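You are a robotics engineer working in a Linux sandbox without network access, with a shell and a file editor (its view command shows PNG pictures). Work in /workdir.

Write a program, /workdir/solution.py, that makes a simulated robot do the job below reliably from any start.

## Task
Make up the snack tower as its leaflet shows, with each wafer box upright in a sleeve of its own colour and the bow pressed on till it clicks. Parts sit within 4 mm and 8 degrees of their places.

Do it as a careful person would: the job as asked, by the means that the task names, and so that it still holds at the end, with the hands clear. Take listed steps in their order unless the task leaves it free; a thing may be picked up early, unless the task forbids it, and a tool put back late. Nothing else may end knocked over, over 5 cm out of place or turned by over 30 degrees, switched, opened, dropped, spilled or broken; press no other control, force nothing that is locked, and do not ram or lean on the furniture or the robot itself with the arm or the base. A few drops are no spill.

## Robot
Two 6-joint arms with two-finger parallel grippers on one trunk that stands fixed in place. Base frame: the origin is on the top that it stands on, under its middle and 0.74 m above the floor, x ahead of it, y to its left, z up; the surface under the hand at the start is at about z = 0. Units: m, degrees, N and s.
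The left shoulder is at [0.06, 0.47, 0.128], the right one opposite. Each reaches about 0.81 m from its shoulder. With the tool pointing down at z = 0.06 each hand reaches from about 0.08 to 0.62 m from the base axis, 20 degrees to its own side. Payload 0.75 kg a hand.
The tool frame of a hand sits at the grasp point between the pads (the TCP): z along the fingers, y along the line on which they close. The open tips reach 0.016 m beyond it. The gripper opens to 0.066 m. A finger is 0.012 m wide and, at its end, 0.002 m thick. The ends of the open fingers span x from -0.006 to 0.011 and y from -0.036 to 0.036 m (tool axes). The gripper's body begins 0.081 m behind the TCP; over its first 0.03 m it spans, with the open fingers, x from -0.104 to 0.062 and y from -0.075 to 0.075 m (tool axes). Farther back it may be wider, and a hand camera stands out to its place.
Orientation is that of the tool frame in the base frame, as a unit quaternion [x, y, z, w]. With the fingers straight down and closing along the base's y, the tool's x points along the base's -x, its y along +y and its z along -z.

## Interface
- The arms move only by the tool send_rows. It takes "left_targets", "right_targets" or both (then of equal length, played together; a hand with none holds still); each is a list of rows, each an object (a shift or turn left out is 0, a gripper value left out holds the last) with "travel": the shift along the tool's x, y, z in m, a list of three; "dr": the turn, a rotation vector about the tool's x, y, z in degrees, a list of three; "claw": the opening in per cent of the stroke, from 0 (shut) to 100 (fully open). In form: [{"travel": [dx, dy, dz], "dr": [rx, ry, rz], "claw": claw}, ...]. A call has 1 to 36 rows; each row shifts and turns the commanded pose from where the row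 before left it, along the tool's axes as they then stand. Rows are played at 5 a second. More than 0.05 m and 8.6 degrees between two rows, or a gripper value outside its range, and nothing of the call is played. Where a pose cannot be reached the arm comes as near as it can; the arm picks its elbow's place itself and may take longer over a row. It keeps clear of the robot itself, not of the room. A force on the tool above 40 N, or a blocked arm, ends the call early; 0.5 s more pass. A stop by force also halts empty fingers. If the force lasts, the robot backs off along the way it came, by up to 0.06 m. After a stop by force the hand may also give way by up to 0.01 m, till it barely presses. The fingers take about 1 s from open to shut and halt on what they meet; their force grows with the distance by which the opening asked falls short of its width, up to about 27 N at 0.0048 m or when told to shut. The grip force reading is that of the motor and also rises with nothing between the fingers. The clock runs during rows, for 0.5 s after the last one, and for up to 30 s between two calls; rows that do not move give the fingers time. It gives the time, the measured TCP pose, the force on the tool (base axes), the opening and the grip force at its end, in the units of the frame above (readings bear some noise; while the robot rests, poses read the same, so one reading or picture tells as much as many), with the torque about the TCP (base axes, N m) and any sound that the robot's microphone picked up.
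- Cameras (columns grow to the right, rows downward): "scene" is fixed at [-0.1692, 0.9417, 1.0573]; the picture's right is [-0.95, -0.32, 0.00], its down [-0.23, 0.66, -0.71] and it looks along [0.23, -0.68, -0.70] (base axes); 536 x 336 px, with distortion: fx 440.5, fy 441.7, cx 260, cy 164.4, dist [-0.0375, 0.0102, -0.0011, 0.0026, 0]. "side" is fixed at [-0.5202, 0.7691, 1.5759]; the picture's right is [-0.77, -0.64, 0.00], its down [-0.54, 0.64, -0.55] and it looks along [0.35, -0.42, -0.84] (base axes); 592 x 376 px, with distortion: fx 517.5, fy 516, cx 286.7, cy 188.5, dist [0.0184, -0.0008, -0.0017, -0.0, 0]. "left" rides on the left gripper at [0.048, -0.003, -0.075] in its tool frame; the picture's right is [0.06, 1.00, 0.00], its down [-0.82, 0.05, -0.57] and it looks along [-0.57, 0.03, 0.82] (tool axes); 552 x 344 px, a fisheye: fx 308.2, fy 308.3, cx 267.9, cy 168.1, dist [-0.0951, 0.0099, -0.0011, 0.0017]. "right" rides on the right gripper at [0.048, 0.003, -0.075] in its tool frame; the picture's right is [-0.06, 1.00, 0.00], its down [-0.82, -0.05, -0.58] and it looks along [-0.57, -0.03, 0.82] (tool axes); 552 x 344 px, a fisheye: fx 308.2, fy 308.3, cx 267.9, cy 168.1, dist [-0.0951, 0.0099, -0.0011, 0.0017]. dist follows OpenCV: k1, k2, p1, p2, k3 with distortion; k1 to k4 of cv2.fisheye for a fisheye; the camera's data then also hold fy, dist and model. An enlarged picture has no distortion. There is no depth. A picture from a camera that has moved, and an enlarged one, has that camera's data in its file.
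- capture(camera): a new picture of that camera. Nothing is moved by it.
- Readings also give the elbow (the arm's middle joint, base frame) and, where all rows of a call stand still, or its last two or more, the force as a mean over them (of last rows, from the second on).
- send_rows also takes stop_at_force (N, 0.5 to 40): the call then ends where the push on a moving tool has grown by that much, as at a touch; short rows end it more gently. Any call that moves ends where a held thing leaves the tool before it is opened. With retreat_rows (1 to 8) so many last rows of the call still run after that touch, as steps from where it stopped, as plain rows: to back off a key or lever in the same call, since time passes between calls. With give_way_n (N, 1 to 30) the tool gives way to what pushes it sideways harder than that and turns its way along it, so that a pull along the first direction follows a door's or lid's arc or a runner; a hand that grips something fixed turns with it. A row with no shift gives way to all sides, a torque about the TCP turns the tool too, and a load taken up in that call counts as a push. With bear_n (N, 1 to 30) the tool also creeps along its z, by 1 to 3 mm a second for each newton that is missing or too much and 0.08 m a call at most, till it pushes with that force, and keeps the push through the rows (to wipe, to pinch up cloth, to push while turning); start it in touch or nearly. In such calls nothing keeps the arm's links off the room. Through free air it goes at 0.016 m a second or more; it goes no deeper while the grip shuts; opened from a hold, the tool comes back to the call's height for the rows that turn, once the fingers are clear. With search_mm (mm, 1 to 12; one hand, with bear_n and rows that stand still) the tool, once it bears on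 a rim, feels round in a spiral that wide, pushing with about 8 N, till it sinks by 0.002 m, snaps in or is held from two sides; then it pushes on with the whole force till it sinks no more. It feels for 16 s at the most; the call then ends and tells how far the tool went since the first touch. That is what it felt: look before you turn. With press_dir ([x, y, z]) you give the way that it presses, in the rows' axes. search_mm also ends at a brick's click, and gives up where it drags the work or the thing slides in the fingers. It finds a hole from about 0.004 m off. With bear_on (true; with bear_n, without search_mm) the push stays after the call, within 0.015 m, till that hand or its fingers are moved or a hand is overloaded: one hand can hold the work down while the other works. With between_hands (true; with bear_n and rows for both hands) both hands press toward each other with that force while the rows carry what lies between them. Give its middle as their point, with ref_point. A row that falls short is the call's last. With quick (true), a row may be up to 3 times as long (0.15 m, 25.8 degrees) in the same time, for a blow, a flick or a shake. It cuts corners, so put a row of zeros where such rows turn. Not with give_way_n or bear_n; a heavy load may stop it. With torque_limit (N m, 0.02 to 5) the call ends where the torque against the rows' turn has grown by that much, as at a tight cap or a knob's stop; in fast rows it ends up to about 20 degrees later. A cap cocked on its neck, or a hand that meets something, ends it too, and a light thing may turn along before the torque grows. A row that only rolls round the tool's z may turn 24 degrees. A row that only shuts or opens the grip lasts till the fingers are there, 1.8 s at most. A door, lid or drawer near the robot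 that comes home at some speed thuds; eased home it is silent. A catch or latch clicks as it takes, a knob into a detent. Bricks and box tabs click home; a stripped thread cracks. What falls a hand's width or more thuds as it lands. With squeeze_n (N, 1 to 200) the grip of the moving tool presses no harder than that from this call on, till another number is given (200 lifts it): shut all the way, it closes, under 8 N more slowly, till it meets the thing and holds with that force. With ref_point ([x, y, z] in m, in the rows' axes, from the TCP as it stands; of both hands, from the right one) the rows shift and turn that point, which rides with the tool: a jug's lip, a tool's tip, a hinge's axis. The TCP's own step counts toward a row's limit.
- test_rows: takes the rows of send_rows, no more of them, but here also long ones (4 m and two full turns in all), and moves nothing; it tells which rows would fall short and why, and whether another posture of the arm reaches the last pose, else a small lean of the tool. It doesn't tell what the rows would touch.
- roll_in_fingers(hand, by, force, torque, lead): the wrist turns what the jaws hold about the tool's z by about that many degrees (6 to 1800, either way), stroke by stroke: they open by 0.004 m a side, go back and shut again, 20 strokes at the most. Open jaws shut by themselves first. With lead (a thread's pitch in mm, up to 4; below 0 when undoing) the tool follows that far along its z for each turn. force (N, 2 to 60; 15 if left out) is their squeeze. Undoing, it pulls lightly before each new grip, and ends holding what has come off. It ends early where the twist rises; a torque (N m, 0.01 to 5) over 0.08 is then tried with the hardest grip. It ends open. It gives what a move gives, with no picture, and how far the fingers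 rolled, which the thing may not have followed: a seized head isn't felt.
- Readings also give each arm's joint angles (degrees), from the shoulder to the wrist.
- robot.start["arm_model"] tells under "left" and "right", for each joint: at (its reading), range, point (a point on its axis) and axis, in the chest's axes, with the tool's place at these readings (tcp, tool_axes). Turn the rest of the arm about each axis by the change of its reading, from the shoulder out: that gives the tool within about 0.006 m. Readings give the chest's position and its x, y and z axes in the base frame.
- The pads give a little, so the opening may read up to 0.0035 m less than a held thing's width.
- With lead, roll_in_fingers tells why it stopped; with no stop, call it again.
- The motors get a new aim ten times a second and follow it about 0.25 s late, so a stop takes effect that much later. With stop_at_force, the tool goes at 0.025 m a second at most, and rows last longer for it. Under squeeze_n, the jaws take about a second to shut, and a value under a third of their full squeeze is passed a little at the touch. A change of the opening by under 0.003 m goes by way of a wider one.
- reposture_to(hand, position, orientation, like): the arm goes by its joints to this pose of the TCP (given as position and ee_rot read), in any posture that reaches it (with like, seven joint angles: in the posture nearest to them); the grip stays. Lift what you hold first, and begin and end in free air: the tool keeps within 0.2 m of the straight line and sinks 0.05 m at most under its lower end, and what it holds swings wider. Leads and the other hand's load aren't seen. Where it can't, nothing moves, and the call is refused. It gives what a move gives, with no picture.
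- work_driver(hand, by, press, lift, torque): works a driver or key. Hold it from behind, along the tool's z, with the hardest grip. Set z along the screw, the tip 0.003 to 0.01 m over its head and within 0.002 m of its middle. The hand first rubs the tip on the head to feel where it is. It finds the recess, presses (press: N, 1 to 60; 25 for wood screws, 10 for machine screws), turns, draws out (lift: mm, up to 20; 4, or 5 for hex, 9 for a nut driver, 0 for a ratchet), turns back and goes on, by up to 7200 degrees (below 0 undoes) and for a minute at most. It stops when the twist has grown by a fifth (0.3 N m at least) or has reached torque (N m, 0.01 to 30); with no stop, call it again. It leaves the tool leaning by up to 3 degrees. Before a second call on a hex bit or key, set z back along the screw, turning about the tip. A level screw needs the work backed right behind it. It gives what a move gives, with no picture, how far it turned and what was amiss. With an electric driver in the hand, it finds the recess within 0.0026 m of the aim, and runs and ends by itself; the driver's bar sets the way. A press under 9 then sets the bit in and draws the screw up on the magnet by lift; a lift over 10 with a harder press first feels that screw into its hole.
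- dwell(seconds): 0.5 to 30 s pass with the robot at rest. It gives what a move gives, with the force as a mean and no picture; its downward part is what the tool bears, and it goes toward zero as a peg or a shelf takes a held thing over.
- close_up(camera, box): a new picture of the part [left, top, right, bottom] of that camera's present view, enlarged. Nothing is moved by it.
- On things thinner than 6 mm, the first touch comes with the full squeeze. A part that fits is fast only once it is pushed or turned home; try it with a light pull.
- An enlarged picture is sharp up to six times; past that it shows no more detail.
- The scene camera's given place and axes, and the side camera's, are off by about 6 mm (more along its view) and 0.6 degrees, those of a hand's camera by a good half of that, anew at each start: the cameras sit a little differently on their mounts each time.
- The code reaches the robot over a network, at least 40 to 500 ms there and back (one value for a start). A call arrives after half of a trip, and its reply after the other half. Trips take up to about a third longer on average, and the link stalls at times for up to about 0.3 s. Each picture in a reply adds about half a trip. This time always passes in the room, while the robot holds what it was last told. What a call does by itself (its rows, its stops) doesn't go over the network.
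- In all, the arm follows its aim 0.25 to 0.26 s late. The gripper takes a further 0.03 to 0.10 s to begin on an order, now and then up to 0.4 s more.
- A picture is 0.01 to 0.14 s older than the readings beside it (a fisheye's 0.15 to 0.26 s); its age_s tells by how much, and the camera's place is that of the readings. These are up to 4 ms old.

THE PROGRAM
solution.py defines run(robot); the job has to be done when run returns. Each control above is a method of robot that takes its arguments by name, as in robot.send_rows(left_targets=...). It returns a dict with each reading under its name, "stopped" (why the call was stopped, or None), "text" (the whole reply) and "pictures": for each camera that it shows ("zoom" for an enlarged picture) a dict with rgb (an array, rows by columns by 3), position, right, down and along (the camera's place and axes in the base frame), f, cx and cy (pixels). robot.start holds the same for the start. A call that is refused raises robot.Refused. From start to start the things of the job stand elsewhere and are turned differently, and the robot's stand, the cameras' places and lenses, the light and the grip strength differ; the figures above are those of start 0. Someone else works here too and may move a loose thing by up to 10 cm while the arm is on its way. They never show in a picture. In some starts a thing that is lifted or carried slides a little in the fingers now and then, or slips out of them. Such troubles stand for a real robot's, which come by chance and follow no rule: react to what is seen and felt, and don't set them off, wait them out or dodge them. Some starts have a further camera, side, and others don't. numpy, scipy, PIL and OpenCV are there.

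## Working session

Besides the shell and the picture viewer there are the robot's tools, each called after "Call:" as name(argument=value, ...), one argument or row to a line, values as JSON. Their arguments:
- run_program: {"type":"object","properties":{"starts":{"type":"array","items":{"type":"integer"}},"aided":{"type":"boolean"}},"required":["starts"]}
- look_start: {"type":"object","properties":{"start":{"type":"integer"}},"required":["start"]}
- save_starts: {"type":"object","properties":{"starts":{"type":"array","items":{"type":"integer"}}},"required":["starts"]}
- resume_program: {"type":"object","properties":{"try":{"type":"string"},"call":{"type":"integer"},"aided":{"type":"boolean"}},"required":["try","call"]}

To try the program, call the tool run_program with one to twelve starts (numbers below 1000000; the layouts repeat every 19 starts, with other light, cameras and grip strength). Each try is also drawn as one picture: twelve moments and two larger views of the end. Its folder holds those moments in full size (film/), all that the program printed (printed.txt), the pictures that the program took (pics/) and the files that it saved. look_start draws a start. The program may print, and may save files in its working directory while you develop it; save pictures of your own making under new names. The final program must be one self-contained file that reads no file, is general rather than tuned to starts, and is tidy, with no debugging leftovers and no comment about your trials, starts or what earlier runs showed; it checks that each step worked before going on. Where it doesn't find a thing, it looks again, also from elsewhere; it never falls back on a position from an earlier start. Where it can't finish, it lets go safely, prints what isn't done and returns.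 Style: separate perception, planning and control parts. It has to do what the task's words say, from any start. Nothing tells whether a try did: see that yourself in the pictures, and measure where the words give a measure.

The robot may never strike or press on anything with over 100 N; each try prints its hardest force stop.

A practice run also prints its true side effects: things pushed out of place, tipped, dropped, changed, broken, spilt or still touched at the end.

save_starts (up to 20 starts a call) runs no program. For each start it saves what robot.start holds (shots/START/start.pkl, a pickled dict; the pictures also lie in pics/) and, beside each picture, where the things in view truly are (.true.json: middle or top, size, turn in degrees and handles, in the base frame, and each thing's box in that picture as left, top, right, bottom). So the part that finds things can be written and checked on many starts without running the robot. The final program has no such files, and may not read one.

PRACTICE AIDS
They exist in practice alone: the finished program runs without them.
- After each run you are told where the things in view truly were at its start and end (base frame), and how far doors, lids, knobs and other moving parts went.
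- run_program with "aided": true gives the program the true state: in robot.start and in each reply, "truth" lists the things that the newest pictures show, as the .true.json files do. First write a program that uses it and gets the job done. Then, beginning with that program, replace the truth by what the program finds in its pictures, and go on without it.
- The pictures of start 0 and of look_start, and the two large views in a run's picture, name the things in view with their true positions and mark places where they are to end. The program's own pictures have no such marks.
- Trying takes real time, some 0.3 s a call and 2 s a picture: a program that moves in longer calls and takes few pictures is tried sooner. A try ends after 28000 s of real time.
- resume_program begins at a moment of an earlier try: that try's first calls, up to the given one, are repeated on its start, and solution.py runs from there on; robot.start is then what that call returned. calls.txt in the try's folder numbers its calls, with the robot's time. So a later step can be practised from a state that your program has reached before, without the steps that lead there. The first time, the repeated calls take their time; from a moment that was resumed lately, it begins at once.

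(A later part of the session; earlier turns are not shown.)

```bash
cd /workdir && cut -c1-220 runs/014_start4/log.txt
```

```text
#3 t5 c1 set_fingers 66.0 -> 66.0 F0.1
#6 t12 c1 set_fingers 66.0 -> 66.0 F0.2
#62 t154 c15 calibrate ['[-0.3 0.5 -0.0 2.0 -0.7 -2.7]', '[1.6 0.4 0.1 -3.8 -1.8 -0.9]']
#62 t154 c34 take_stock base [191.4 -7.7 9.0] -102.3; gr[355.8 -8.1 54.5] gr[450.2 177.3 54.7] gr[341.1 220.7 55.0] or[260.6 269.8 55.5] or[164.8 156.6 55.3] or[401.3 -117.7 54.4] tu[122.1 -361.2 35.8] tu[80.3 -271.4 34.
#62 t154 c34 next_move ==== left or[260.6 269.8 55.5] w44 lean0 cost0.8 -> [234.9 39.9 62.3] seat
#64 t187 c34 set_fingers 60.0 -> 60.0 F0.1
#65 t187 c35 confirm or[260.6 269.8 55.5] q0.77 n62 m0.93 [-0.6 0.9 -2.2 -0.1 0.1 -1.1]
#66 t189 c35 settle True [-0.3 0.8 -0.3]
#69 t192 c35 lower [1.8 0.4 0.7 0.0 -0.3 0.2] F[0.8 0.5 3.8]
#70 t193 c35 settle True [0.2 0.5 -0.5]
#71 t196 c35 set_fingers 0.0 -> 42.9 F9.9
#73 t198 c35 find_held q0.78 n46 [-1.5 0.0 -0.6 0.0 0.1 0.3] from [-1.0 0.0 -0.8 0.0 -0.1 0.0]
#75 t204 c36 find_held q0.55 n47 [-5.8 -0.2 5.5 -0.8 7.6 -0.2] from [-1.5 0.0 -0.6 0.0 0.1 0.3]
#75 t204 c36 sight_host q0.81 n126 [-1.1 -0.3 -0.4 -0.3 0.2 -0.1]
#77 t208 c36 settle True [-0.5 -0.4 -0.7]
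#78 t208 c36 find_held q0.57 n46 [-2.9 -0.2 1.4 -0.6 2.2 -0.1] from [-5.8 -0.2 5.5 -0.8 7.6 -0.2]
#78 t208 c36 sight_host q0.77 n118 [-0.1 -0.5 0.4 -0.4 0.2 -0.0]
#81 t212 c36 settle True [0.1 0.0 1.0]
#91 t224 c36 lower [-0.6 -0.0 -2.1 -0.1 -0.0 0.0] F[-0.1 -0.8 5.3]
#92 t226 c36 set_fingers 52.0 -> 52.0 F0.2
#94 t228 c36 sight_host q0.84 n119 [0.3 0.6 -0.3 -0.2 0.3 -0.1]
#94 t228 c36 check_seated q0.65 n35 miss [0.6 0.3 -1.4] TRUE wafer box [232.0 40.0 65.0] y-43.0 t0
#94 t228 c37 next_move ==== right or[401.3 -117.7 54.4] w44 lean0 cost0.8 -> [210.1 -69.2 62.3] seat
#97 t239 c37 set_fingers 60.0 -> 60.0 F0.1
#98 t239 c38 confirm or[401.3 -117.7 54.4] q0.83 n62 m0.93 [-1.6 0.7 -1.6 0.3 0.3 0.8]
#99 t241 c38 settle True [-1.6 0.2 -1.0]
#102 t244 c38 lower [-0.8 0.0 -1.4 0.1 0.2 -0.3] F[0.8 1.2 3.4]
#102 t244 c38 settle True [-0.8 0.1 -1.4]
#103 t247 c38 set_fingers 0.0 -> 43.0 F9.4
#105 t249 c38 find_held q0.83 n46 [-1.1 -0.0 -2.0 -0.1 0.3 -0.1] from [-0.4 0.0 -1.9 0.0 -0.1 0.0]
#107 t253 c38 find_held q0.55 n46 [-1.1 -0.1 -1.9 -0.3 0.4 -0.2] from [-1.1 -0.0 -2.0 -0.1 0.3 -0.1]
#107 t253 c39 sight_host q0.74 n132 [0.2 0.9 1.0 0.4 0.2 0.1]
#110 t258 c39 settle True [-0.1 0.7 -1.3]
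#114 t263 c39 lower [0.1 2.3 24.9 0.8 -0.2 -0.2] F[0.5 0.5 16.1]
#116 t264 c39 find_held q0.54 n46 [-0.8 0.0 -2.6 0.3 -0.9 -0.3] from [-1.1 -0.1 -1.9 -0.3 0.4 -0.2]
#116 t264 c39 sight_host q0.74 n143 [0.3 -0.2 0.0 0.4 0.3 -0.1]
#117 t266 c39 settle True [0.3 -0.3 0.8]
#121 t271 c39 lower [-0.7 2.4 25.2 0.4 -0.2 -0.0] F[-1.5 -0.7 12.1]
#123 t272 c40 find_held q0.57 n46 [-3.6 -0.3 1.1 0.8 4.2 -0.2] from [-0.8 0.0 -2.6 0.3 -0.9 -0.3]
#123 t272 c40 sight_host q0.76 n130 [-0.2 0.0 0.1 0.4 0.2 0.1]
#125 t276 c40 settle True [0.5 -0.5 0.5]
#126 t276 c40 find_held q0.58 n46 [-0.8 0.2 -2.7 0.6 -1.4 -0.1] from [-3.6 -0.3 1.1 0.8 4.2 -0.2]
#126 t276 c40 sight_host q0.70 n127 [0.0 0.1 -0.1 0.4 0.3 0.0]
#127 t278 c40 settle True [0.3 0.2 0.5]
#129 t281 c41 find_held q0.85 n46 [-0.7 0.1 -2.6 0.6 -1.4 -0.1] from [-0.8 0.2 -2.7 0.6 -1.4 -0.1]
#130 t284 c41 settle True [-0.0 -0.9 -0.4]
#134 t288 c41 lower [0.9 0.1 -0.2 0.0 -0.2 -0.1] F[4.6 4.0 8.1]
#135 t290 c41 set_fingers 52.0 -> 52.0 F0.1
#136 t292 c41 PRINT Looking again: the orange box does not go into its place.
#138 t294 c41 set_fingers 66.0 -> 66.2 F0.0
#141 t301 c41 set_fingers 66.0 -> 66.0 F0.0
#168 t384 c49 confirm gr[355.8 -8.1 54.5] q0.67 n411 m0.77 [-0.2 1.1 1.3 -0.1 0.0 0.1]
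#168 t384 c49 confirm gr[450.2 177.3 54.7] q0.69 n247 m0.75 [-0.9 -0.8 0.1 -0.1 -0.2 0.4]
#168 t384 c49 confirm gr[341.1 220.7 55.0] q0.55 n182 m0.69 [0.0 0.6 -0.4 -0.1 -0.1 0.4]
#168 t384 c49 confirm or[164.8 156.6 55.3] q0.76 n176 m0.98 [0.2 0.3 -1.6 0.1 -0.2 0.0]
#168 t384 c49 confirm tu[122.1 -361.2 35.8] q0.64 n299 m0.98 [1.5 0.6 -0.3 -0.5 -0.1 -2.7]
#168 t384 c49 confirm tu[80.3 -271.4 34.9] q0.75 n211 m0.96 [0.9 1.0 0.8 0.1 -0.0 -7.4]
#168 t384 c49 confirm tu[82.0 -181.5 34.7] q0.70 n275 m0.96 [0.2 -0.2 0.6 0.1 0.3 -2.8]
#168 t384 c49 confirm tu[420.0 -66.1 44.7] q0.57 n273 m0.51 [0.3 1.0 0.5 0.3 0.2 -2.5]
#168 t384 c49 confirm up[369.3 -261.0 42.1] q0.52 n1104 m0.72 [1.7 0.2 -1.8 0.0 -0.4 0.2]
#168 t384 c50 confirm bo[270.6 156.3 29.5] q0.52 n67 m0.95 [-1.4 -0.8 0.8 -0.0 -0.4 5.1]
#168 t384 c50 take_stock base [192.9 -7.9 9.1] -102.7; gr[355.6 -7.0 55.7] gr[449.3 176.5 54.8] gr[341.1 221.3 54.5] or[165.1 156.9 53.7] tu[123.6 -360.6 35.5] tu[81.1 -270.3 35.7] tu[82.1 -181.7 35.2] tu[420.4 -65.1 45.
#168 t384 c50 next_move ==== right or[403.1 -116.3 54.4] w44 lean0 cost0.8 -> [212.2 -69.3 62.7] seat
#170 t395 c51 set_fingers 60.0 -> 59.9 F0.1
#171 t395 c51 confirm or[403.1 -116.3 54.4] q0.67 n62 m0.93 [-1.2 -0.8 -1.2 0.1 -0.2 0.9]
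#172 t397 c51 settle True [-0.3 -0.6 -0.9]
#175 t400 c51 lower [0.3 0.4 0.8 0.2 -0.2 -0.1] F[1.7 2.0 3.3]
#175 t400 c51 settle True [0.3 0.4 0.8]
#176 t402 c51 set_fingers 0.0 -> 43.3 F10.0
#178 t404 c51 find_held q0.74 n46 [-1.1 -0.1 0.7 -0.5 0.7 -0.1] from [0.4 0.0 0.1 0.0 0.1 0.0]
#180 t413 c52 find_held q0.56 n46 [-0.5 -0.1 0.5 -0.7 0.3 -0.1] from [-1.1 -0.1 0.7 -0.5 0.7 -0.1]
#180 t413 c52 sight_host q0.74 n131 [-2.3 1.0 0.9 0.5 0.2 0.2]
#184 t419 c52 settle True [-0.0 0.5 -0.4]
#193 t429 c52 lower [0.2 0.3 0.1 0.3 0.1 -0.1] F[1.4 0.4 4.2]
#194 t431 c52 set_fingers 52.0 -> 52.3 F0.0
#196 t433 c52 sight_host q0.74 n116 [0.2 0.0 -0.7 -0.0 0.1 -0.0]
#196 t433 c52 check_seated q0.72 n35 miss [0.3 -0.4 -0.6] TRUE wafer box [207.0 -68.0 65.0] y17.0 t0
#196 t433 c53 next_move ==== left or[165.1 156.9 53.7] w44 lean0 cost0.8 -> [128.1 7.0 62.9] seat
#199 t446 c53 set_fingers 60.0 -> 60.2 F0.0
#200 t446 c53 confirm or[165.1 156.9 53.7] q0.81 n62 m0.93 [-0.2 -0.6 -0.2 -0.2 -0.2 -0.4]
#201 t448 c53 settle True [-1.2 0.7 -0.6]
#204 t452 c53 lower [-0.0 -0.4 1.2 0.3 0.1 -0.2] F[0.0 -0.5 3.8]
#204 t452 c53 settle True [-0.0 -0.4 1.2]
#205 t454 c53 set_fingers 0.0 -> 43.2 F9.7
#207 t456 c54 find_held q0.90 n46 [-0.7 0.1 -0.7 -0.2 0.6 0.4] from [0.2 0.0 -0.8 0.0 0.2 0.0]
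#209 t465 c54 find_held q0.56 n47 [-3.9 0.4 4.2 0.9 8.6 0.8] from [-0.7 0.1 -0.7 -0.2 0.6 0.4]
#209 t465 c54 sight_host q0.79 n147 [-0.2 -0.3 -0.1 -0.2 0.3 -0.1]
#210 t467 c54 settle True [0.8 -0.8 -2.4]
#211 t467 c55 find_held q0.50 n47 [-1.5 0.3 0.6 1.1 3.8 1.0] from [-3.9 0.4 4.2 0.9 8.6 0.8]
#211 t467 c55 sight_host q0.77 n183 [-0.2 -0.4 0.2 -0.3 0.1 -0.1]
#215 t473 c55 settle True [-0.8 0.4 0.1]
#220 t478 c55 lower [-2.4 -2.1 19.4 -0.8 0.1 0.0] F[-1.9 -2.2 11.3]
#222 t480 c55 find_held q0.49 n46 [-0.8 -0.0 -1.3 -1.0 2.1 0.3] from [-1.5 0.3 0.6 1.1 3.8 1.0]
#222 t480 c55 sight_host q0.81 n168 [0.3 0.2 -0.0 -0.2 0.2 0.1]
#223 t482 c55 settle True [-0.5 0.2 -1.2]
#232 t492 c55 lower [0.6 -0.8 -1.2 -0.0 -0.0 0.1] F[0.1 -1.1 2.5]
#233 t494 c55 set_fingers 52.0 -> 51.8 F0.1
#235 t496 c55 sight_host q0.75 n212 [-0.2 0.1 -0.2 -0.3 0.3 0.0]
#235 t496 c56 check_seated q0.57 n35 miss [0.8 -0.7 0.1] TRUE wafer box [127.0 6.0 65.0] y-102.0 t0
#235 t496 c56 next_move ==== left gr[449.3 176.5 54.8] w16 lean4 cost0.9 -> [147.3 -54.5 63.2] seat
#237 t504 c56 set_fingers 32.0 -> 32.1 F0.0
#238 t504 c56 confirm gr[449.3 176.5 54.8] q0.79 n62 m0.85 [0.3 1.0 -3.4 0.3 0.3 0.2]
#239 t506 c56 settle True [0.3 -0.4 2.2]
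#242 t510 c56 lower [0.8 0.3 0.7 -0.1 -0.4 -0.2] F[2.1 -1.0 2.3]
#242 t510 c56 settle True [0.9 0.2 0.7]
#243 t512 c56 set_fingers 0.0 -> 15.4 F9.7
#245 t514 c57 find_held q0.81 n51 [-0.9 0.2 -2.9 0.4 0.1 -0.1] from [-0.5 0.0 -2.7 0.0 -0.2 0.0]
#247 t521 c57 find_held q0.60 n50 [0.1 -0.1 -3.8 1.6 -0.3 -0.2] from [-0.9 0.2 -2.9 0.4 0.1 -0.1]
#247 t521 c57 sight_host q0.64 n143 [1.5 -0.7 -0.6 -0.7 0.2 -0.1]
#248 t523 c57 settle True [-0.6 0.5 -0.1]
#252 t528 c57 lower [-0.6 -1.4 25.0 -1.0 -0.0 0.1] F[0.9 -5.2 15.0]
#254 t529 c57 find_held q0.59 n50 [0.2 -0.5 -5.5 4.6 3.0 0.0] from [0.1 -0.1 -3.8 1.6 -0.3 -0.2]
#254 t529 c58 sight_host q0.65 n146 [-0.1 -0.1 -0.0 -0.7 0.2 0.1]
#255 t532 c58 settle True [0.6 -0.0 0.9]
#256 t532 c58 find_held q0.56 n50 [1.6 -1.1 -7.0 6.4 6.4 -1.1] from [0.2 -0.5 -5.5 4.6 3.0 0.0]
#256 t532 c58 sight_host q0.59 n123 [-0.2 -0.1 -0.3 -0.7 0.2 0.0]
#257 t534 c58 settle True [0.0 1.1 0.4]
#258 t534 c58 find_held q0.49 n50 [2.6 -1.5 -8.6 8.5 9.4 -2.0] from [1.6 -1.1 -7.0 6.4 6.4 -1.1]
#258 t534 c58 sight_host q0.61 n147 [-0.0 0.5 -0.1 -0.6 0.3 0.1]
#259 t536 c58 settle True [0.1 0.8 0.7]
#261 t542 c59 find_held q0.23 n49 [2.7 -1.3 -7.9 7.7 6.7 -1.6] from [2.6 -1.5 -8.6 8.5 9.4 -2.0]
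#262 t544 c59 settle True [-0.3 -0.7 -0.5]
#265 t548 c59 lower [2.1 -2.3 7.0 -0.6 -0.8 0.1] F[4.9 -5.2 11.5]
#266 t551 c59 set_fingers 24.0 -> 24.5 F0.1
#267 t553 c59 PRINT Looking again: the green box does not go into its place.
#270 t560 c59 set_fingers 66.0 -> 66.1 F0.0
#272 t563 c59 set_fingers 66.0 -> 65.9 F0.0
#303 t650 c68 confirm gr[355.6 -7.0 55.7] q0.70 n500 m0.82 [0.2 -0.5 -1.6 0.1 -0.0 -0.6]
#303 t650 c68 confirm gr[341.1 221.3 54.5] q0.60 n394 m0.90 [0.4 0.2 -0.1 -0.1 0.0 -1.9]
#303 t650 c68 confirm tu[123.6 -360.6 35.5] q0.65 n228 m0.96 [-0.5 -0.7 -1.7 0.2 -0.2 -23.1]
#303 t650 c68 confirm tu[81.1 -270.3 35.7] q0.70 n351 m0.96 [-1.0 -0.3 0.8 -0.2 0.0 -5.0]
#303 t650 c68 confirm tu[82.1 -181.7 35.2] q0.72 n379 m0.95 [-0.5 0.3 0.4 0.2 -0.2 -3.7]
#303 t650 c69 confirm tu[420.4 -65.1 45.2] q0.76 n266 m0.76 [-0.3 -0.2 -0.9 -0.1 -0.0 -2.5]
#303 t650 c69 confirm up[370.7 -260.9 40.3] q0.48 n1782 m0.70 [-1.5 0.3 1.1 -0.5 0.2 -0.4]
#303 t650 c69 confirm bo[269.1 155.5 30.2] q0.47 n255 m0.86 [1.4 1.8 -1.7 -0.0 -0.1 -1.6]
#303 t650 c70 take_stock base [192.5 -7.7 8.5] -102.4; gr[355.8 -7.6 54.1] gr[341.5 221.5 54.4] tu[123.2 -361.3 33.7] tu[80.2 -270.7 36.5] tu[81.6 -181.3 35.7] tu[420.1 -65.2 44.3] up[369.4 -260.3 41.4] bo[270.5 157.3 28
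#303 t650 c70 next_move ==== left gr[341.5 221.5 54.4] w16 lean4 cost0.9 -> [149.3 -55.3 62.1] seat
#305 t665 c70 set_fingers 32.0 -> 32.0 F0.1
#306 t665 c70 confirm gr[341.5 221.5 54.4] q0.76 n62 m0.86 [0.0 -0.1 -1.6 0.5 -0.1 0.5]
#307 t666 c70 settle True [0.2 0.1 -1.3]
#310 t670 c70 lower [0.1 0.6 1.0 0.0 -0.1 0.0] F[1.4 0.1 2.4]
#310 t670 c70 settle True [0.1 0.6 1.1]
#311 t672 c70 set_fingers 0.0 -> 15.4 F10.4
#313 t674 c71 find_held q0.78 n51 [-0.6 0.0 -0.6 -0.5 -0.1 -0.3] from [-0.4 0.0 -0.6 0.0 -0.1 0.0]
#315 t681 c71 find_held q0.59 n51 [0.2 -0.4 -1.8 1.8 3.3 -0.6] from [-0.6 0.0 -0.6 -0.5 -0.1 -0.3]
#315 t681 c71 sight_host q0.62 n131 [-0.4 -0.4 -0.0 -0.7 0.2 -0.2]
#317 t684 c71 settle True [-1.2 0.8 -1.4]
#318 t684 c72 find_held q0.57 n50 [1.8 -1.1 -4.3 3.5 6.2 -1.7] from [0.2 -0.4 -1.8 1.8 3.3 -0.6]
#318 t684 c72 sight_host q0.57 n139 [-0.1 -0.0 0.3 -0.7 0.2 -0.1]
#320 t687 c72 settle True [0.6 -0.4 0.6]
#323 t691 c72 lower [0.8 -1.2 30.5 -0.7 -0.2 -0.0] F[3.7 -12.0 6.8]
#325 t692 c72 find_held q0.48 n50 [3.8 -1.6 -7.1 5.5 8.7 -4.1] from [1.8 -1.1 -4.3 3.5 6.2 -1.7]
#325 t692 c73 sight_host q0.60 n137 [-0.4 -0.1 -0.5 -0.8 0.3 0.1]
#326 t694 c73 settle True [1.0 -0.9 1.8]
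#327 t694 c73 find_held q0.48 n38 [5.4 -2.0 -9.7 7.6 11.9 -5.6] from [3.8 -1.6 -7.1 5.5 8.7 -4.1]
#327 t694 c73 sight_host q0.60 n127 [0.1 0.5 -0.0 -0.7 0.2 0.1]
#334 t704 c73 settle True [-0.8 0.3 1.5]
#336 t710 c74 find_held q0.22 n35 [5.5 -1.6 -11.0 8.1 14.5 -5.8] from [5.4 -2.0 -9.7 7.6 11.9 -5.6]
#340 t715 c74 settle True [1.9 0.7 1.9]
#343 t718 c74 lower [1.6 0.9 8.2 -0.2 -0.6 0.1] F[5.2 5.6 16.1]
#344 t720 c74 set_fingers 24.0 -> 24.6 F0.1
#345 t722 c74 PRINT Looking again: the green box does not go into its place.
#348 t730 c74 set_fingers 66.0 -> 66.0 F0.1
#350 t732 c74 set_fingers 66.0 -> 65.9 F0.0
#385 t837 c84 confirm gr[355.8 -7.6 54.1] q0.72 n295 m0.77 [0.6 -0.5 -0.5 -0.0 -0.3 0.2]
#385 t837 c84 confirm tu[123.2 -361.3 33.7] q0.58 n296 m0.96 [-0.1 -0.6 -0.5 -0.3 0.2 -5.6]
#385 t837 c84 confirm tu[80.2 -270.7 36.5] q0.65 n236 m0.94 [0.3 -0.5 -2.5 -0.2 0.3 -0.9]
#385 t837 c84 confirm tu[81.6 -181.3 35.7] q0.74 n300 m0.94 [0.6 0.5 -0.0 -0.1 0.2 -5.1]
#385 t837 c84 confirm tu[420.1 -65.2 44.3] q0.71 n126 m0.72 [3.3 0.8 -3.1 0.2 -0.0 -4.4]
#385 t837 c84 confirm up[369.4 -260.3 41.4] q0.52 n1418 m0.68 [0.2 0.8 0.0 0.1 -0.0 0.2]
#385 t837 c84 confirm bo[270.5 157.3 28.5] q0.46 n331 m0.92 [1.3 -0.7 -0.8 0.3 0.2 4.7]
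#385 t837 c86 take_stock base [192.4 -6.6 8.9] -102.6; gr[356.4 -8.1 53.6] tu[123.1 -361.8 33.3] tu[80.4 -271.2 34.0] tu[82.3 -180.8 35.6] tu[423.4 -64.4 41.2] up[369.5 -259.5 41.4] bo[271.9 156.5 27.8] gr[362.9 257.3 26
#385 t837 c86 next_move ==== right gr[356.4 -8.1 53.6] w16 lean4 cost0.9 -> [255.4 -20.9 62.2] seat
#387 t852 c86 set_fingers 32.0 -> 31.7 F0.0
#388 t852 c87 confirm gr[356.4 -8.1 53.6] q0.69 n62 m0.86 [-2.6 0.3 0.1 0.5 0.3 0.8]
#391 t857 c87 settle True [0.9 0.1 -0.7]
#394 t860 c87 lower [-0.3 1.1 0.5 0.3 0.2 -0.2] F[3.5 5.1 1.8]
#394 t860 c87 settle True [-0.3 1.2 0.5]
#395 t862 c87 set_fingers 0.0 -> 15.5 F9.5
#397 t864 c87 find_held q0.80 n50 [-2.6 -0.1 0.1 -0.2 0.4 -0.2] from [-1.1 0.0 0.1 0.0 -0.2 0.0]
#399 t872 c87 find_held q0.56 n50 [-2.2 0.0 -0.2 -0.3 0.2 -0.2] from [-2.6 -0.1 0.1 -0.2 0.4 -0.2]
#399 t872 c87 sight_host q0.66 n145 [-1.3 -2.7 0.7 0.2 -0.2 0.2]
#405 t880 c87 settle True [-0.8 -0.1 -0.2]
#414 t890 c88 lower [-0.5 -0.5 -0.9 0.1 0.1 -0.2] F[1.9 7.5 10.6]
#415 t892 c88 set_fingers 24.0 -> 24.6 F0.0
#417 t894 c88 sight_host q0.67 n154 [-0.1 -0.0 0.1 0.2 -0.1 0.1]
#417 t894 c88 check_seated q0.77 n32 miss [0.0 -0.5 -0.8] TRUE wafer box [250.0 -22.0 65.0] y-103.0 t0
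#422 t908 c90 confirm gr[362.9 257.3 26.8]L q0.74 n122 m0.80 [-0.9 -0.2 -0.6 0.6 0.4 -0.4]
#422 t908 c90 print_balance 0.00
#424 t915 c91 confirm gr[361.9 257.2 26.2]L q0.72 n170 m0.88 [-0.0 0.2 0.2 -0.0 -0.0 -0.0]
#424 t915 c91 print_balance 0.82
#424 t915 c91 next_move ==== left gr[361.9 257.3 26.4]L w16 lean45 cost2.6 -> [281.3 374.7 47.3] ground
#426 t924 c92 set_fingers 32.0 -> 33.4 F0.0
#427 t924 c92 confirm gr[361.9 257.3 26.4]L q0.88 n62 m0.87 [-0.8 0.2 -0.5 -0.0 0.6 -0.0]
#428 t926 c92 settle True [0.4 0.2 -1.0]
#431 t929 c92 lower [1.5 0.3 -1.5 0.0 -0.0 -0.2] F[2.1 0.7 3.4]
#433 t932 c92 settle True [-0.5 0.2 -2.3]
#434 t934 c92 set_fingers 0.0 -> 15.0 F10.1
#436 t936 c92 find_held q0.65 n49 [-2.5 0.1 -1.8 0.1 -0.1 -0.3] from [-1.5 0.0 -0.9 0.0 -0.2 0.0]
#438 t944 c93 find_held q0.74 n49 [-2.5 0.2 -1.3 0.0 -0.2 -0.2] from [-2.5 0.1 -1.8 0.1 -0.1 -0.3]
#439 t946 c93 settle True [0.7 0.7 0.7]
#443 t950 c93 lower [0.3 0.1 -0.6 0.3 0.2 0.3] F[1.5 0.2 1.9]
#444 t952 c93 set_fingers 24.0 -> 24.4 F0.1
#445 t954 c93 next_move ==== left gr[281.3 374.7 47.3] w16 lean4 cost0.9 -> [171.4 51.9 63.3] seat
#447 t958 c93 set_fingers 32.0 -> 32.1 F0.1
#448 t958 c93 confirm gr[281.3 374.7 47.3] q0.67 n62 m0.86 [1.2 -0.5 -2.7 0.0 -0.0 0.3]
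#450 t962 c93 settle True [0.7 -0.8 2.1]
#453 t965 c93 lower [-2.0 0.5 0.5 -0.1 0.4 0.3] F[-0.1 0.3 4.2]
#454 t966 c93 settle True [-0.0 0.3 -1.2]
#455 t969 c93 set_fingers 0.0 -> 15.6 F9.4
#457 t971 c94 find_held q0.77 n51 [0.3 0.0 -0.7 -0.4 0.4 0.3] from [1.1 0.0 -1.3 0.0 -0.0 0.0]
#459 t976 c94 find_held q0.69 n51 [0.7 -0.3 -1.7 1.6 3.8 0.1] from [0.3 0.0 -0.7 -0.4 0.4 0.3]
#459 t976 c94 sight_host q0.60 n131 [-0.5 0.8 -0.5 -0.1 0.3 -0.4]
#460 t978 c94 settle True [-0.7 -0.4 2.3]
#461 t978 c95 find_held q0.65 n50 [2.3 -0.9 -4.1 2.8 7.0 -1.2] from [0.7 -0.3 -1.7 1.6 3.8 0.1]
#461 t978 c95 sight_host q0.58 n135 [-0.1 -0.0 -0.3 -0.1 0.3 -0.0]
#462 t980 c95 settle True [-0.7 -0.2 0.5]
#463 t980 c95 find_held q0.60 n66 [3.1 -1.3 -5.2 4.6 7.6 -2.2] from [2.3 -0.9 -4.1 2.8 7.0 -1.2]
#463 t980 c95 sight_host q0.61 n131 [-0.1 0.1 -0.2 -0.2 0.3 0.1]
#464 t982 c95 settle True [-0.0 0.3 1.0]
#466 t985 c95 lower [0.4 -1.6 30.8 -0.4 -0.0 0.2] F[2.2 -9.5 10.3]
#468 t986 c96 find_held q0.51 n54 [4.0 -1.3 -7.6 7.0 7.9 -2.8] from [3.1 -1.3 -5.2 4.6 7.6 -2.2]
#468 t986 c96 sight_host q0.61 n127 [0.3 -0.3 -0.6 -0.2 0.3 0.1]
#471 t990 c96 settle True [-0.2 -0.4 1.2]
#472 t992 c96 lower [1.4 -1.5 36.3 -0.1 -0.2 0.6] F[-1.1 5.9 -3.7]
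#475 t998 c96 find_held q0.38 n50 [-5.4 -0.1 -2.3 -0.3 5.4 -0.3] from [4.0 -1.3 -7.6 7.0 7.9 -2.8]
#477 t1001 c96 settle True [-0.5 0.5 -1.3]
#481 t1006 c96 lower [2.6 -0.4 1.8 -0.1 -0.6 0.1] F[1.1 2.4 14.1]
#482 t1007 c96 set_fingers 24.0 -> 24.2 F0.0
#483 t1009 c96 PRINT Looking again: the green box does not go into its place.
#486 t1015 c96 set_fingers 66.0 -> 65.9 F0.1
#488 t1017 c96 set_fingers 66.0 -> 65.3 F0.0
#515 t1095 c104 confirm tu[123.1 -361.8 33.3] q0.63 n208 m0.93 [-0.0 0.1 -0.7 0.0 -0.1 -2.3]
#515 t1095 c104 confirm tu[80.4 -271.2 34.0] q0.63 n247 m0.94 [0.2 -0.0 -0.7 0.4 -0.3 -4.5]
#515 t1095 c104 confirm tu[82.3 -180.8 35.6] q0.63 n325 m0.92 [0.1 -0.6 -1.5 -0.2 -0.4 -2.9]
#515 t1095 c104 confirm tu[423.4 -64.4 41.2] q0.71 n136 m0.75 [-3.2 -1.2 2.5 -0.1 -0.1 -8.4]
#515 t1095 c105 confirm up[369.5 -259.5 41.4] q0.56 n1289 m0.77 [1.0 -1.3 -0.5 -0.0 -0.1 -0.1]
#515 t1095 c105 confirm bo[271.9 156.5 27.8] q0.47 n229 m0.88 [-0.6 0.7 1.6 -0.1 -0.1 -8.5]
#515 t1095 c106 take_stock base [193.3 -4.5 3.9] -102.9; tu[123.1 -361.7 32.6] tu[80.7 -271.2 33.3] tu[82.4 -181.5 34.1] tu[420.2 -65.6 43.8] up[370.4 -260.8 41.0] bo[271.3 157.2 29.4] gr[511.4 144.9 24.2]L gr[284.7 374.
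#515 t1095 c106 next_move ==== left gr[284.7 374.5 42.8] w16 lean-4 cost0.6 -> [148.7 -53.4 59.1] seat
#517 t1106 c106 set_fingers 32.0 -> 31.6 F0.0
#518 t1106 c106 confirm gr[284.7 374.5 42.8] q0.53 n89 m0.88 [-0.2 -0.6 2.9 -0.2 -0.1 -2.2]
#519 t1108 c106 settle True [-0.4 1.6 -0.3]
#522 t1111 c106 lower [-1.0 -1.5 0.9 -0.3 -0.2 -0.4] F[-0.1 -0.6 4.4]
#523 t1112 c106 settle True [-0.1 0.6 0.3]
#524 t1115 c106 set_fingers 0.0 -> 15.3 F10.2
#526 t1117 c106 find_held q0.81 n50 [1.7 -0.0 2.1 -0.4 0.9 0.1] from [1.6 0.0 0.4 0.0 0.3 0.0]
#528 t1123 c107 find_held q0.67 n50 [2.0 -0.1 1.6 0.2 1.1 0.1] from [1.7 -0.0 2.1 -0.4 0.9 0.1]
#528 t1123 c107 sight_host q0.54 n73 [-0.8 -1.8 -0.8 -0.4 0.0 0.1]
#536 t1133 c107 settle False [-1.2 -2.2 15.1]
#537 t1134 c107 lower [-3.7 7.6 64.9 1.8 1.3 1.1] F[-2.7 14.6 -5.2]
#539 t1136 c107 find_held q0.71 n51 [1.7 0.0 2.0 -0.3 1.2 0.0] from [2.0 -0.1 1.6 0.2 1.1 0.1]
#541 t1143 c108 find_held q0.79 n51 [1.7 0.0 2.2 -0.3 1.0 0.1] from [1.7 0.0 2.0 -0.3 1.2 0.0]
#542 t1144 c108 settle True [-0.8 -0.9 -1.0]
#546 t1149 c108 lower [0.4 -0.2 -1.4 -0.2 -0.3 0.2] F[0.2 -0.4 6.2]
#547 t1151 c108 set_fingers 24.0 -> 24.1 F0.1
#548 t1154 c108 PRINT Looking again: the tower base does not show where it was.
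#551 t1159 c108 set_fingers 66.0 -> 65.8 F0.1
#553 t1161 c108 set_fingers 66.0 -> 65.3 F0.1
#582 t1247 c117 confirm tu[123.1 -361.7 32.6] q0.72 n247 m0.95 [-1.4 1.7 2.9 -0.0 0.2 -0.6]
#582 t1247 c117 confirm tu[80.7 -271.2 33.3] q0.65 n198 m0.92 [-0.9 0.7 1.3 -0.2 0.3 -1.2]
#582 t1247 c117 confirm tu[82.4 -181.5 34.1] q0.66 n248 m0.89 [0.2 -0.2 0.2 -0.1 0.2 -1.8]
#582 t1247 c117 confirm tu[420.2 -65.6 43.8] q0.69 n197 m0.77 [0.2 -1.5 0.2 -0.5 -0.0 1.5]
#582 t1247 c117 confirm up[370.4 -260.8 41.0] q0.55 n1801 m0.71 [-1.6 0.1 -0.1 0.1 0.1 0.1]
#582 t1247 c117 confirm bo[271.3 157.2 29.4] q0.47 n303 m0.90 [-2.6 -3.2 2.6 0.0 0.3 -4.0]
#582 t1247 c117 confirm gr[511.4 144.9 24.2]L q0.55 n234 m0.96 [-9.8 5.8 9.7 -5.5 -22.6 6.9]
#582 t1247 c118 take_stock base [191.8 6.7 0.2] -103.6; tu[121.7 -360.0 35.5] tu[79.7 -270.5 34.6] tu[82.5 -181.7 34.3] tu[420.3 -67.1 44.0] up[368.9 -260.8 40.9] bo[268.8 154.0 32.0] gr[501.6 150.7 33.9]L gr[286.4 372.8
#582 t1247 c118 next_move ==== left gr[286.4 372.8 44.0] w16 lean-4 cost0.2 -> [173.8 77.0 65.1] seat
#584 t1258 c118 set_fingers 32.0 -> 31.7 F0.0
#585 t1258 c118 confirm gr[286.4 372.8 44.0] q0.71 n62 m0.88 [0.1 0.3 0.6 0.1 -0.0 0.0]
#586 t1260 c118 settle True [-0.9 -1.1 -0.5]
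#589 t1264 c118 lower [0.9 -0.5 -0.1 -0.2 0.1 -0.2] F[0.6 -0.1 2.9]
#589 t1264 c118 settle True [0.9 -0.6 -0.1]
#590 t1266 c118 set_fingers 0.0 -> 15.3 F9.9
#592 t1268 c119 find_held q0.80 n50 [1.0 0.1 -0.3 -0.2 0.3 0.2] from [0.7 0.0 -0.7 0.0 -0.1 0.0]
#594 t1273 c119 find_held q0.72 n50 [1.4 -0.1 -0.8 0.2 0.2 0.1] from [1.0 0.1 -0.3 -0.2 0.3 0.2]
#596 t1278 c120 find_held q0.80 n50 [0.8 0.0 -0.2 -0.2 0.3 0.2] from [1.4 -0.1 -0.8 0.2 0.2 0.1]
#597 t1280 c120 settle True [1.1 0.6 -1.3]
#601 t1284 c120 lower [0.4 0.3 -0.6 -0.2 -0.0 0.0] F[-0.7 0.1 10.2]
#602 t1287 c120 set_fingers 24.0 -> 24.8 F0.1
#603 t1290 c120 PRINT Looking again: the tower base does not show where it was.
#606 t1295 c120 set_fingers 66.0 -> 65.7 F0.1
#608 t1297 c120 set_fingers 66.0 -> 65.3 F0.1
#636 t1364 c129 confirm tu[121.7 -360.0 35.5] q0.65 n215 m0.96 [1.2 -2.2 -2.4 0.3 -0.2 -0.7]
#636 t1364 c129 confirm tu[79.7 -270.5 34.6] q0.73 n250 m0.96 [0.6 -1.4 -0.6 0.1 -0.2 -0.5]
#636 t1364 c129 confirm tu[82.5 -181.7 34.3] q0.63 n296 m0.93 [-1.2 -0.4 -0.6 -0.1 0.4 -9.2]
#636 t1364 c129 confirm tu[420.3 -67.1 44.0] q0.70 n297 m0.77 [0.0 1.5 -0.0 0.6 0.3 -1.6]
#636 t1364 c129 confirm up[368.9 -260.8 40.9] q0.55 n1458 m0.76 [1.4 0.1 1.2 0.3 -0.0 0.1]
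#636 t1364 c129 confirm bo[268.8 154.0 32.0] q0.43 n357 m0.75 [1.1 2.8 -2.8 -0.4 -0.4 1.3]
#636 t1364 c129 confirm gr[501.6 150.7 33.9]L q0.72 n378 m0.98 [-4.6 4.1 5.9 6.4 -8.7 10.0]
#636 t1364 c134 take_stock base [70.4 -44.7 -1.9] -97.5; tu[122.9 -362.2 33.1] tu[80.4 -271.9 34.0] tu[81.3 -182.1 33.7] tu[420.4 -65.6 44.0] up[370.3 -260.9 42.1] bo[269.8 156.9 29.2] gr[497.1 154.8 39.8]L gr[286.4 374.
#636 t1364 c134 next_move ==== right or[210.7 -71.3 62.0] w16 lean-4 cost-0.2 -> [100.8 -128.6 81.4] seat
#638 t1381 c134 set_fingers 32.0 -> 31.5 F0.1
#639 t1381 c134 confirm or[210.7 -71.3 62.0] q0.24 n62 m0.88 [1.6 2.9 0.2 2.5 -0.3 -2.4]
#639 t1381 c134 PRINT Looking again: the orange box does not show where it was.
#641 t1384 c134 set_fingers 66.0 -> 65.7 F0.0
#644 t1391 c135 set_fingers 66.0 -> 65.7 F0.0
#674 t1468 c144 confirm tu[122.9 -362.2 33.1] q0.63 n246 m0.94 [-1.1 -0.1 -0.4 -0.2 0.4 -9.6]
#674 t1468 c144 confirm tu[80.4 -271.9 34.0] q0.62 n337 m0.93 [-0.8 0.5 1.0 -0.2 0.3 -5.4]
#674 t1468 c144 confirm tu[81.3 -182.1 33.7] q0.63 n286 m0.91 [0.5 1.0 3.1 0.1 -0.1 -6.0]
#674 t1468 c144 confirm tu[420.4 -65.6 44.0] q0.68 n183 m0.71 [-1.0 1.1 -0.1 0.3 -0.0 -1.7]
#674 t1468 c144 confirm up[370.3 -260.9 42.1] q0.51 n1820 m0.69 [-0.5 -0.3 -0.8 -0.3 0.1 0.1]
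#674 t1468 c144 confirm bo[269.8 156.9 29.2] q0.46 n264 m0.89 [1.0 -0.5 1.5 0.3 0.3 3.4]
#674 t1468 c144 confirm gr[497.1 154.8 39.8]L q0.68 n234 m0.95 [-0.9 -0.3 0.5 -1.2 0.9 -1.9]
#674 t1468 c144 confirm gr[286.4 374.4 46.9] q0.68 n229 m0.93 [1.3 -0.8 -3.4 0.1 -0.4 0.9]
#674 t1468 c144 confirm or[236.2 40.8 62.3] q0.47 n426 m0.70 [-0.8 0.5 0.9 0.3 0.7 -0.1]
#674 t1468 c145 confirm or[210.7 -71.3 62.0] q0.40 n343 m0.61 [0.1 1.0 0.6 0.1 -0.1 2.0]
#674 t1468 c145 confirm or[130.1 3.5 62.8] q0.53 n184 m0.84 [-1.2 2.9 -0.2 1.2 3.0 0.2]
#674 t1468 c146 take_stock base [222.6 -22.5 -0.4] -101.4; tu[121.8 -362.3 32.7] tu[79.6 -271.5 35.0] tu[81.8 -181.1 36.8] tu[419.3 -64.5 43.9] up[369.9 -261.0 41.3] bo[270.9 156.3 30.7] gr[496.2 154.5 40.3]L gr[287.7 37
#678 t1484 c148 confirm gr[496.2 154.5 40.3]L q0.77 n79 m0.84 [-0.1 0.4 -2.2 1.5 -0.8 1.9]
#678 t1484 c148 print_balance -0.66
#678 t1484 c152 PRINT Looking again: no way is found to bring a orange box to its place.
#681 t1495 c152 set_fingers 66.0 -> 65.7 F0.1
#683 t1497 c152 set_fingers 66.0 -> 65.7 F0.2
#716 t1592 c161 confirm tu[121.8 -362.3 32.7] q0.69 n100 m0.94 [1.5 0.8 3.6 0.3 -0.4 2.6]
#716 t1592 c161 confirm tu[79.6 -271.5 35.0] q0.69 n291 m0.95 [1.0 -0.4 -0.8 0.2 -0.3 -3.3]
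#716 t1592 c161 confirm tu[81.8 -181.1 36.8] q0.70 n347 m0.94 [0.3 -0.2 -1.8 0.1 0.0 7.4]
#716 t1592 c161 confirm tu[419.3 -64.5 43.9] q0.69 n199 m0.75 [0.8 0.5 1.1 -0.0 0.0 -1.5]
#716 t1592 c162 confirm up[369.9 -261.0 41.3] q0.61 n1477 m0.75 [0.8 -0.0 -0.1 0.1 -0.1 0.2]
#716 t1592 c162 confirm bo[270.9 156.3 30.7] q0.44 n334 m0.90 [0.0 0.3 -1.4 0.1 0.0 1.0]
#716 t1592 c162 confirm gr[496.1 154.9 38.1] q0.67 n325 m0.99 [1.7 -0.4 3.0 -1.2 0.4 -0.8]
#716 t1592 c162 confirm gr[287.7 373.6 43.5] q0.59 n423 m0.95 [-1.6 0.2 -1.4 0.3 0.5 -0.2]
#716 t1592 c162 confirm or[235.4 41.3 63.1] q0.40 n414 m0.82 [0.8 -0.2 -1.0 -0.2 -0.2 0.2]
#716 t1592 c162 confirm or[210.7 -70.4 62.6] q0.42 n364 m0.94 [0.7 0.1 -0.8 0.3 -0.4 -0.8]
#716 t1592 c162 confirm or[128.9 6.4 62.6] q0.45 n479 m0.76 [2.3 -0.7 -0.5 -0.7 -3.7 -1.0]
#716 t1592 c162 confirm gr[252.9 -21.7 63.2] q0.55 n316 m0.66 [2.9 -2.0 -1.3 -1.5 -2.3 0.6]
#716 t1592 c163 take_stock base [359.6 -146.0 -3.2] -158.8; tu[123.3 -361.6 36.4] tu[80.5 -271.8 34.2] tu[82.1 -181.3 35.1] tu[420.1 -64.0 45.0] up[370.6 -261.2 41.1] bo[270.9 156.5 29.3] gr[497.8 154.6 41.1] gr[286.1 37
#718 t1600 c163 set_fingers 66.0 -> 65.7 F0.1
#720 t1602 c163 set_fingers 66.0 -> 65.7 F0.1
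#720 t1602 c163 END 000000000000
```

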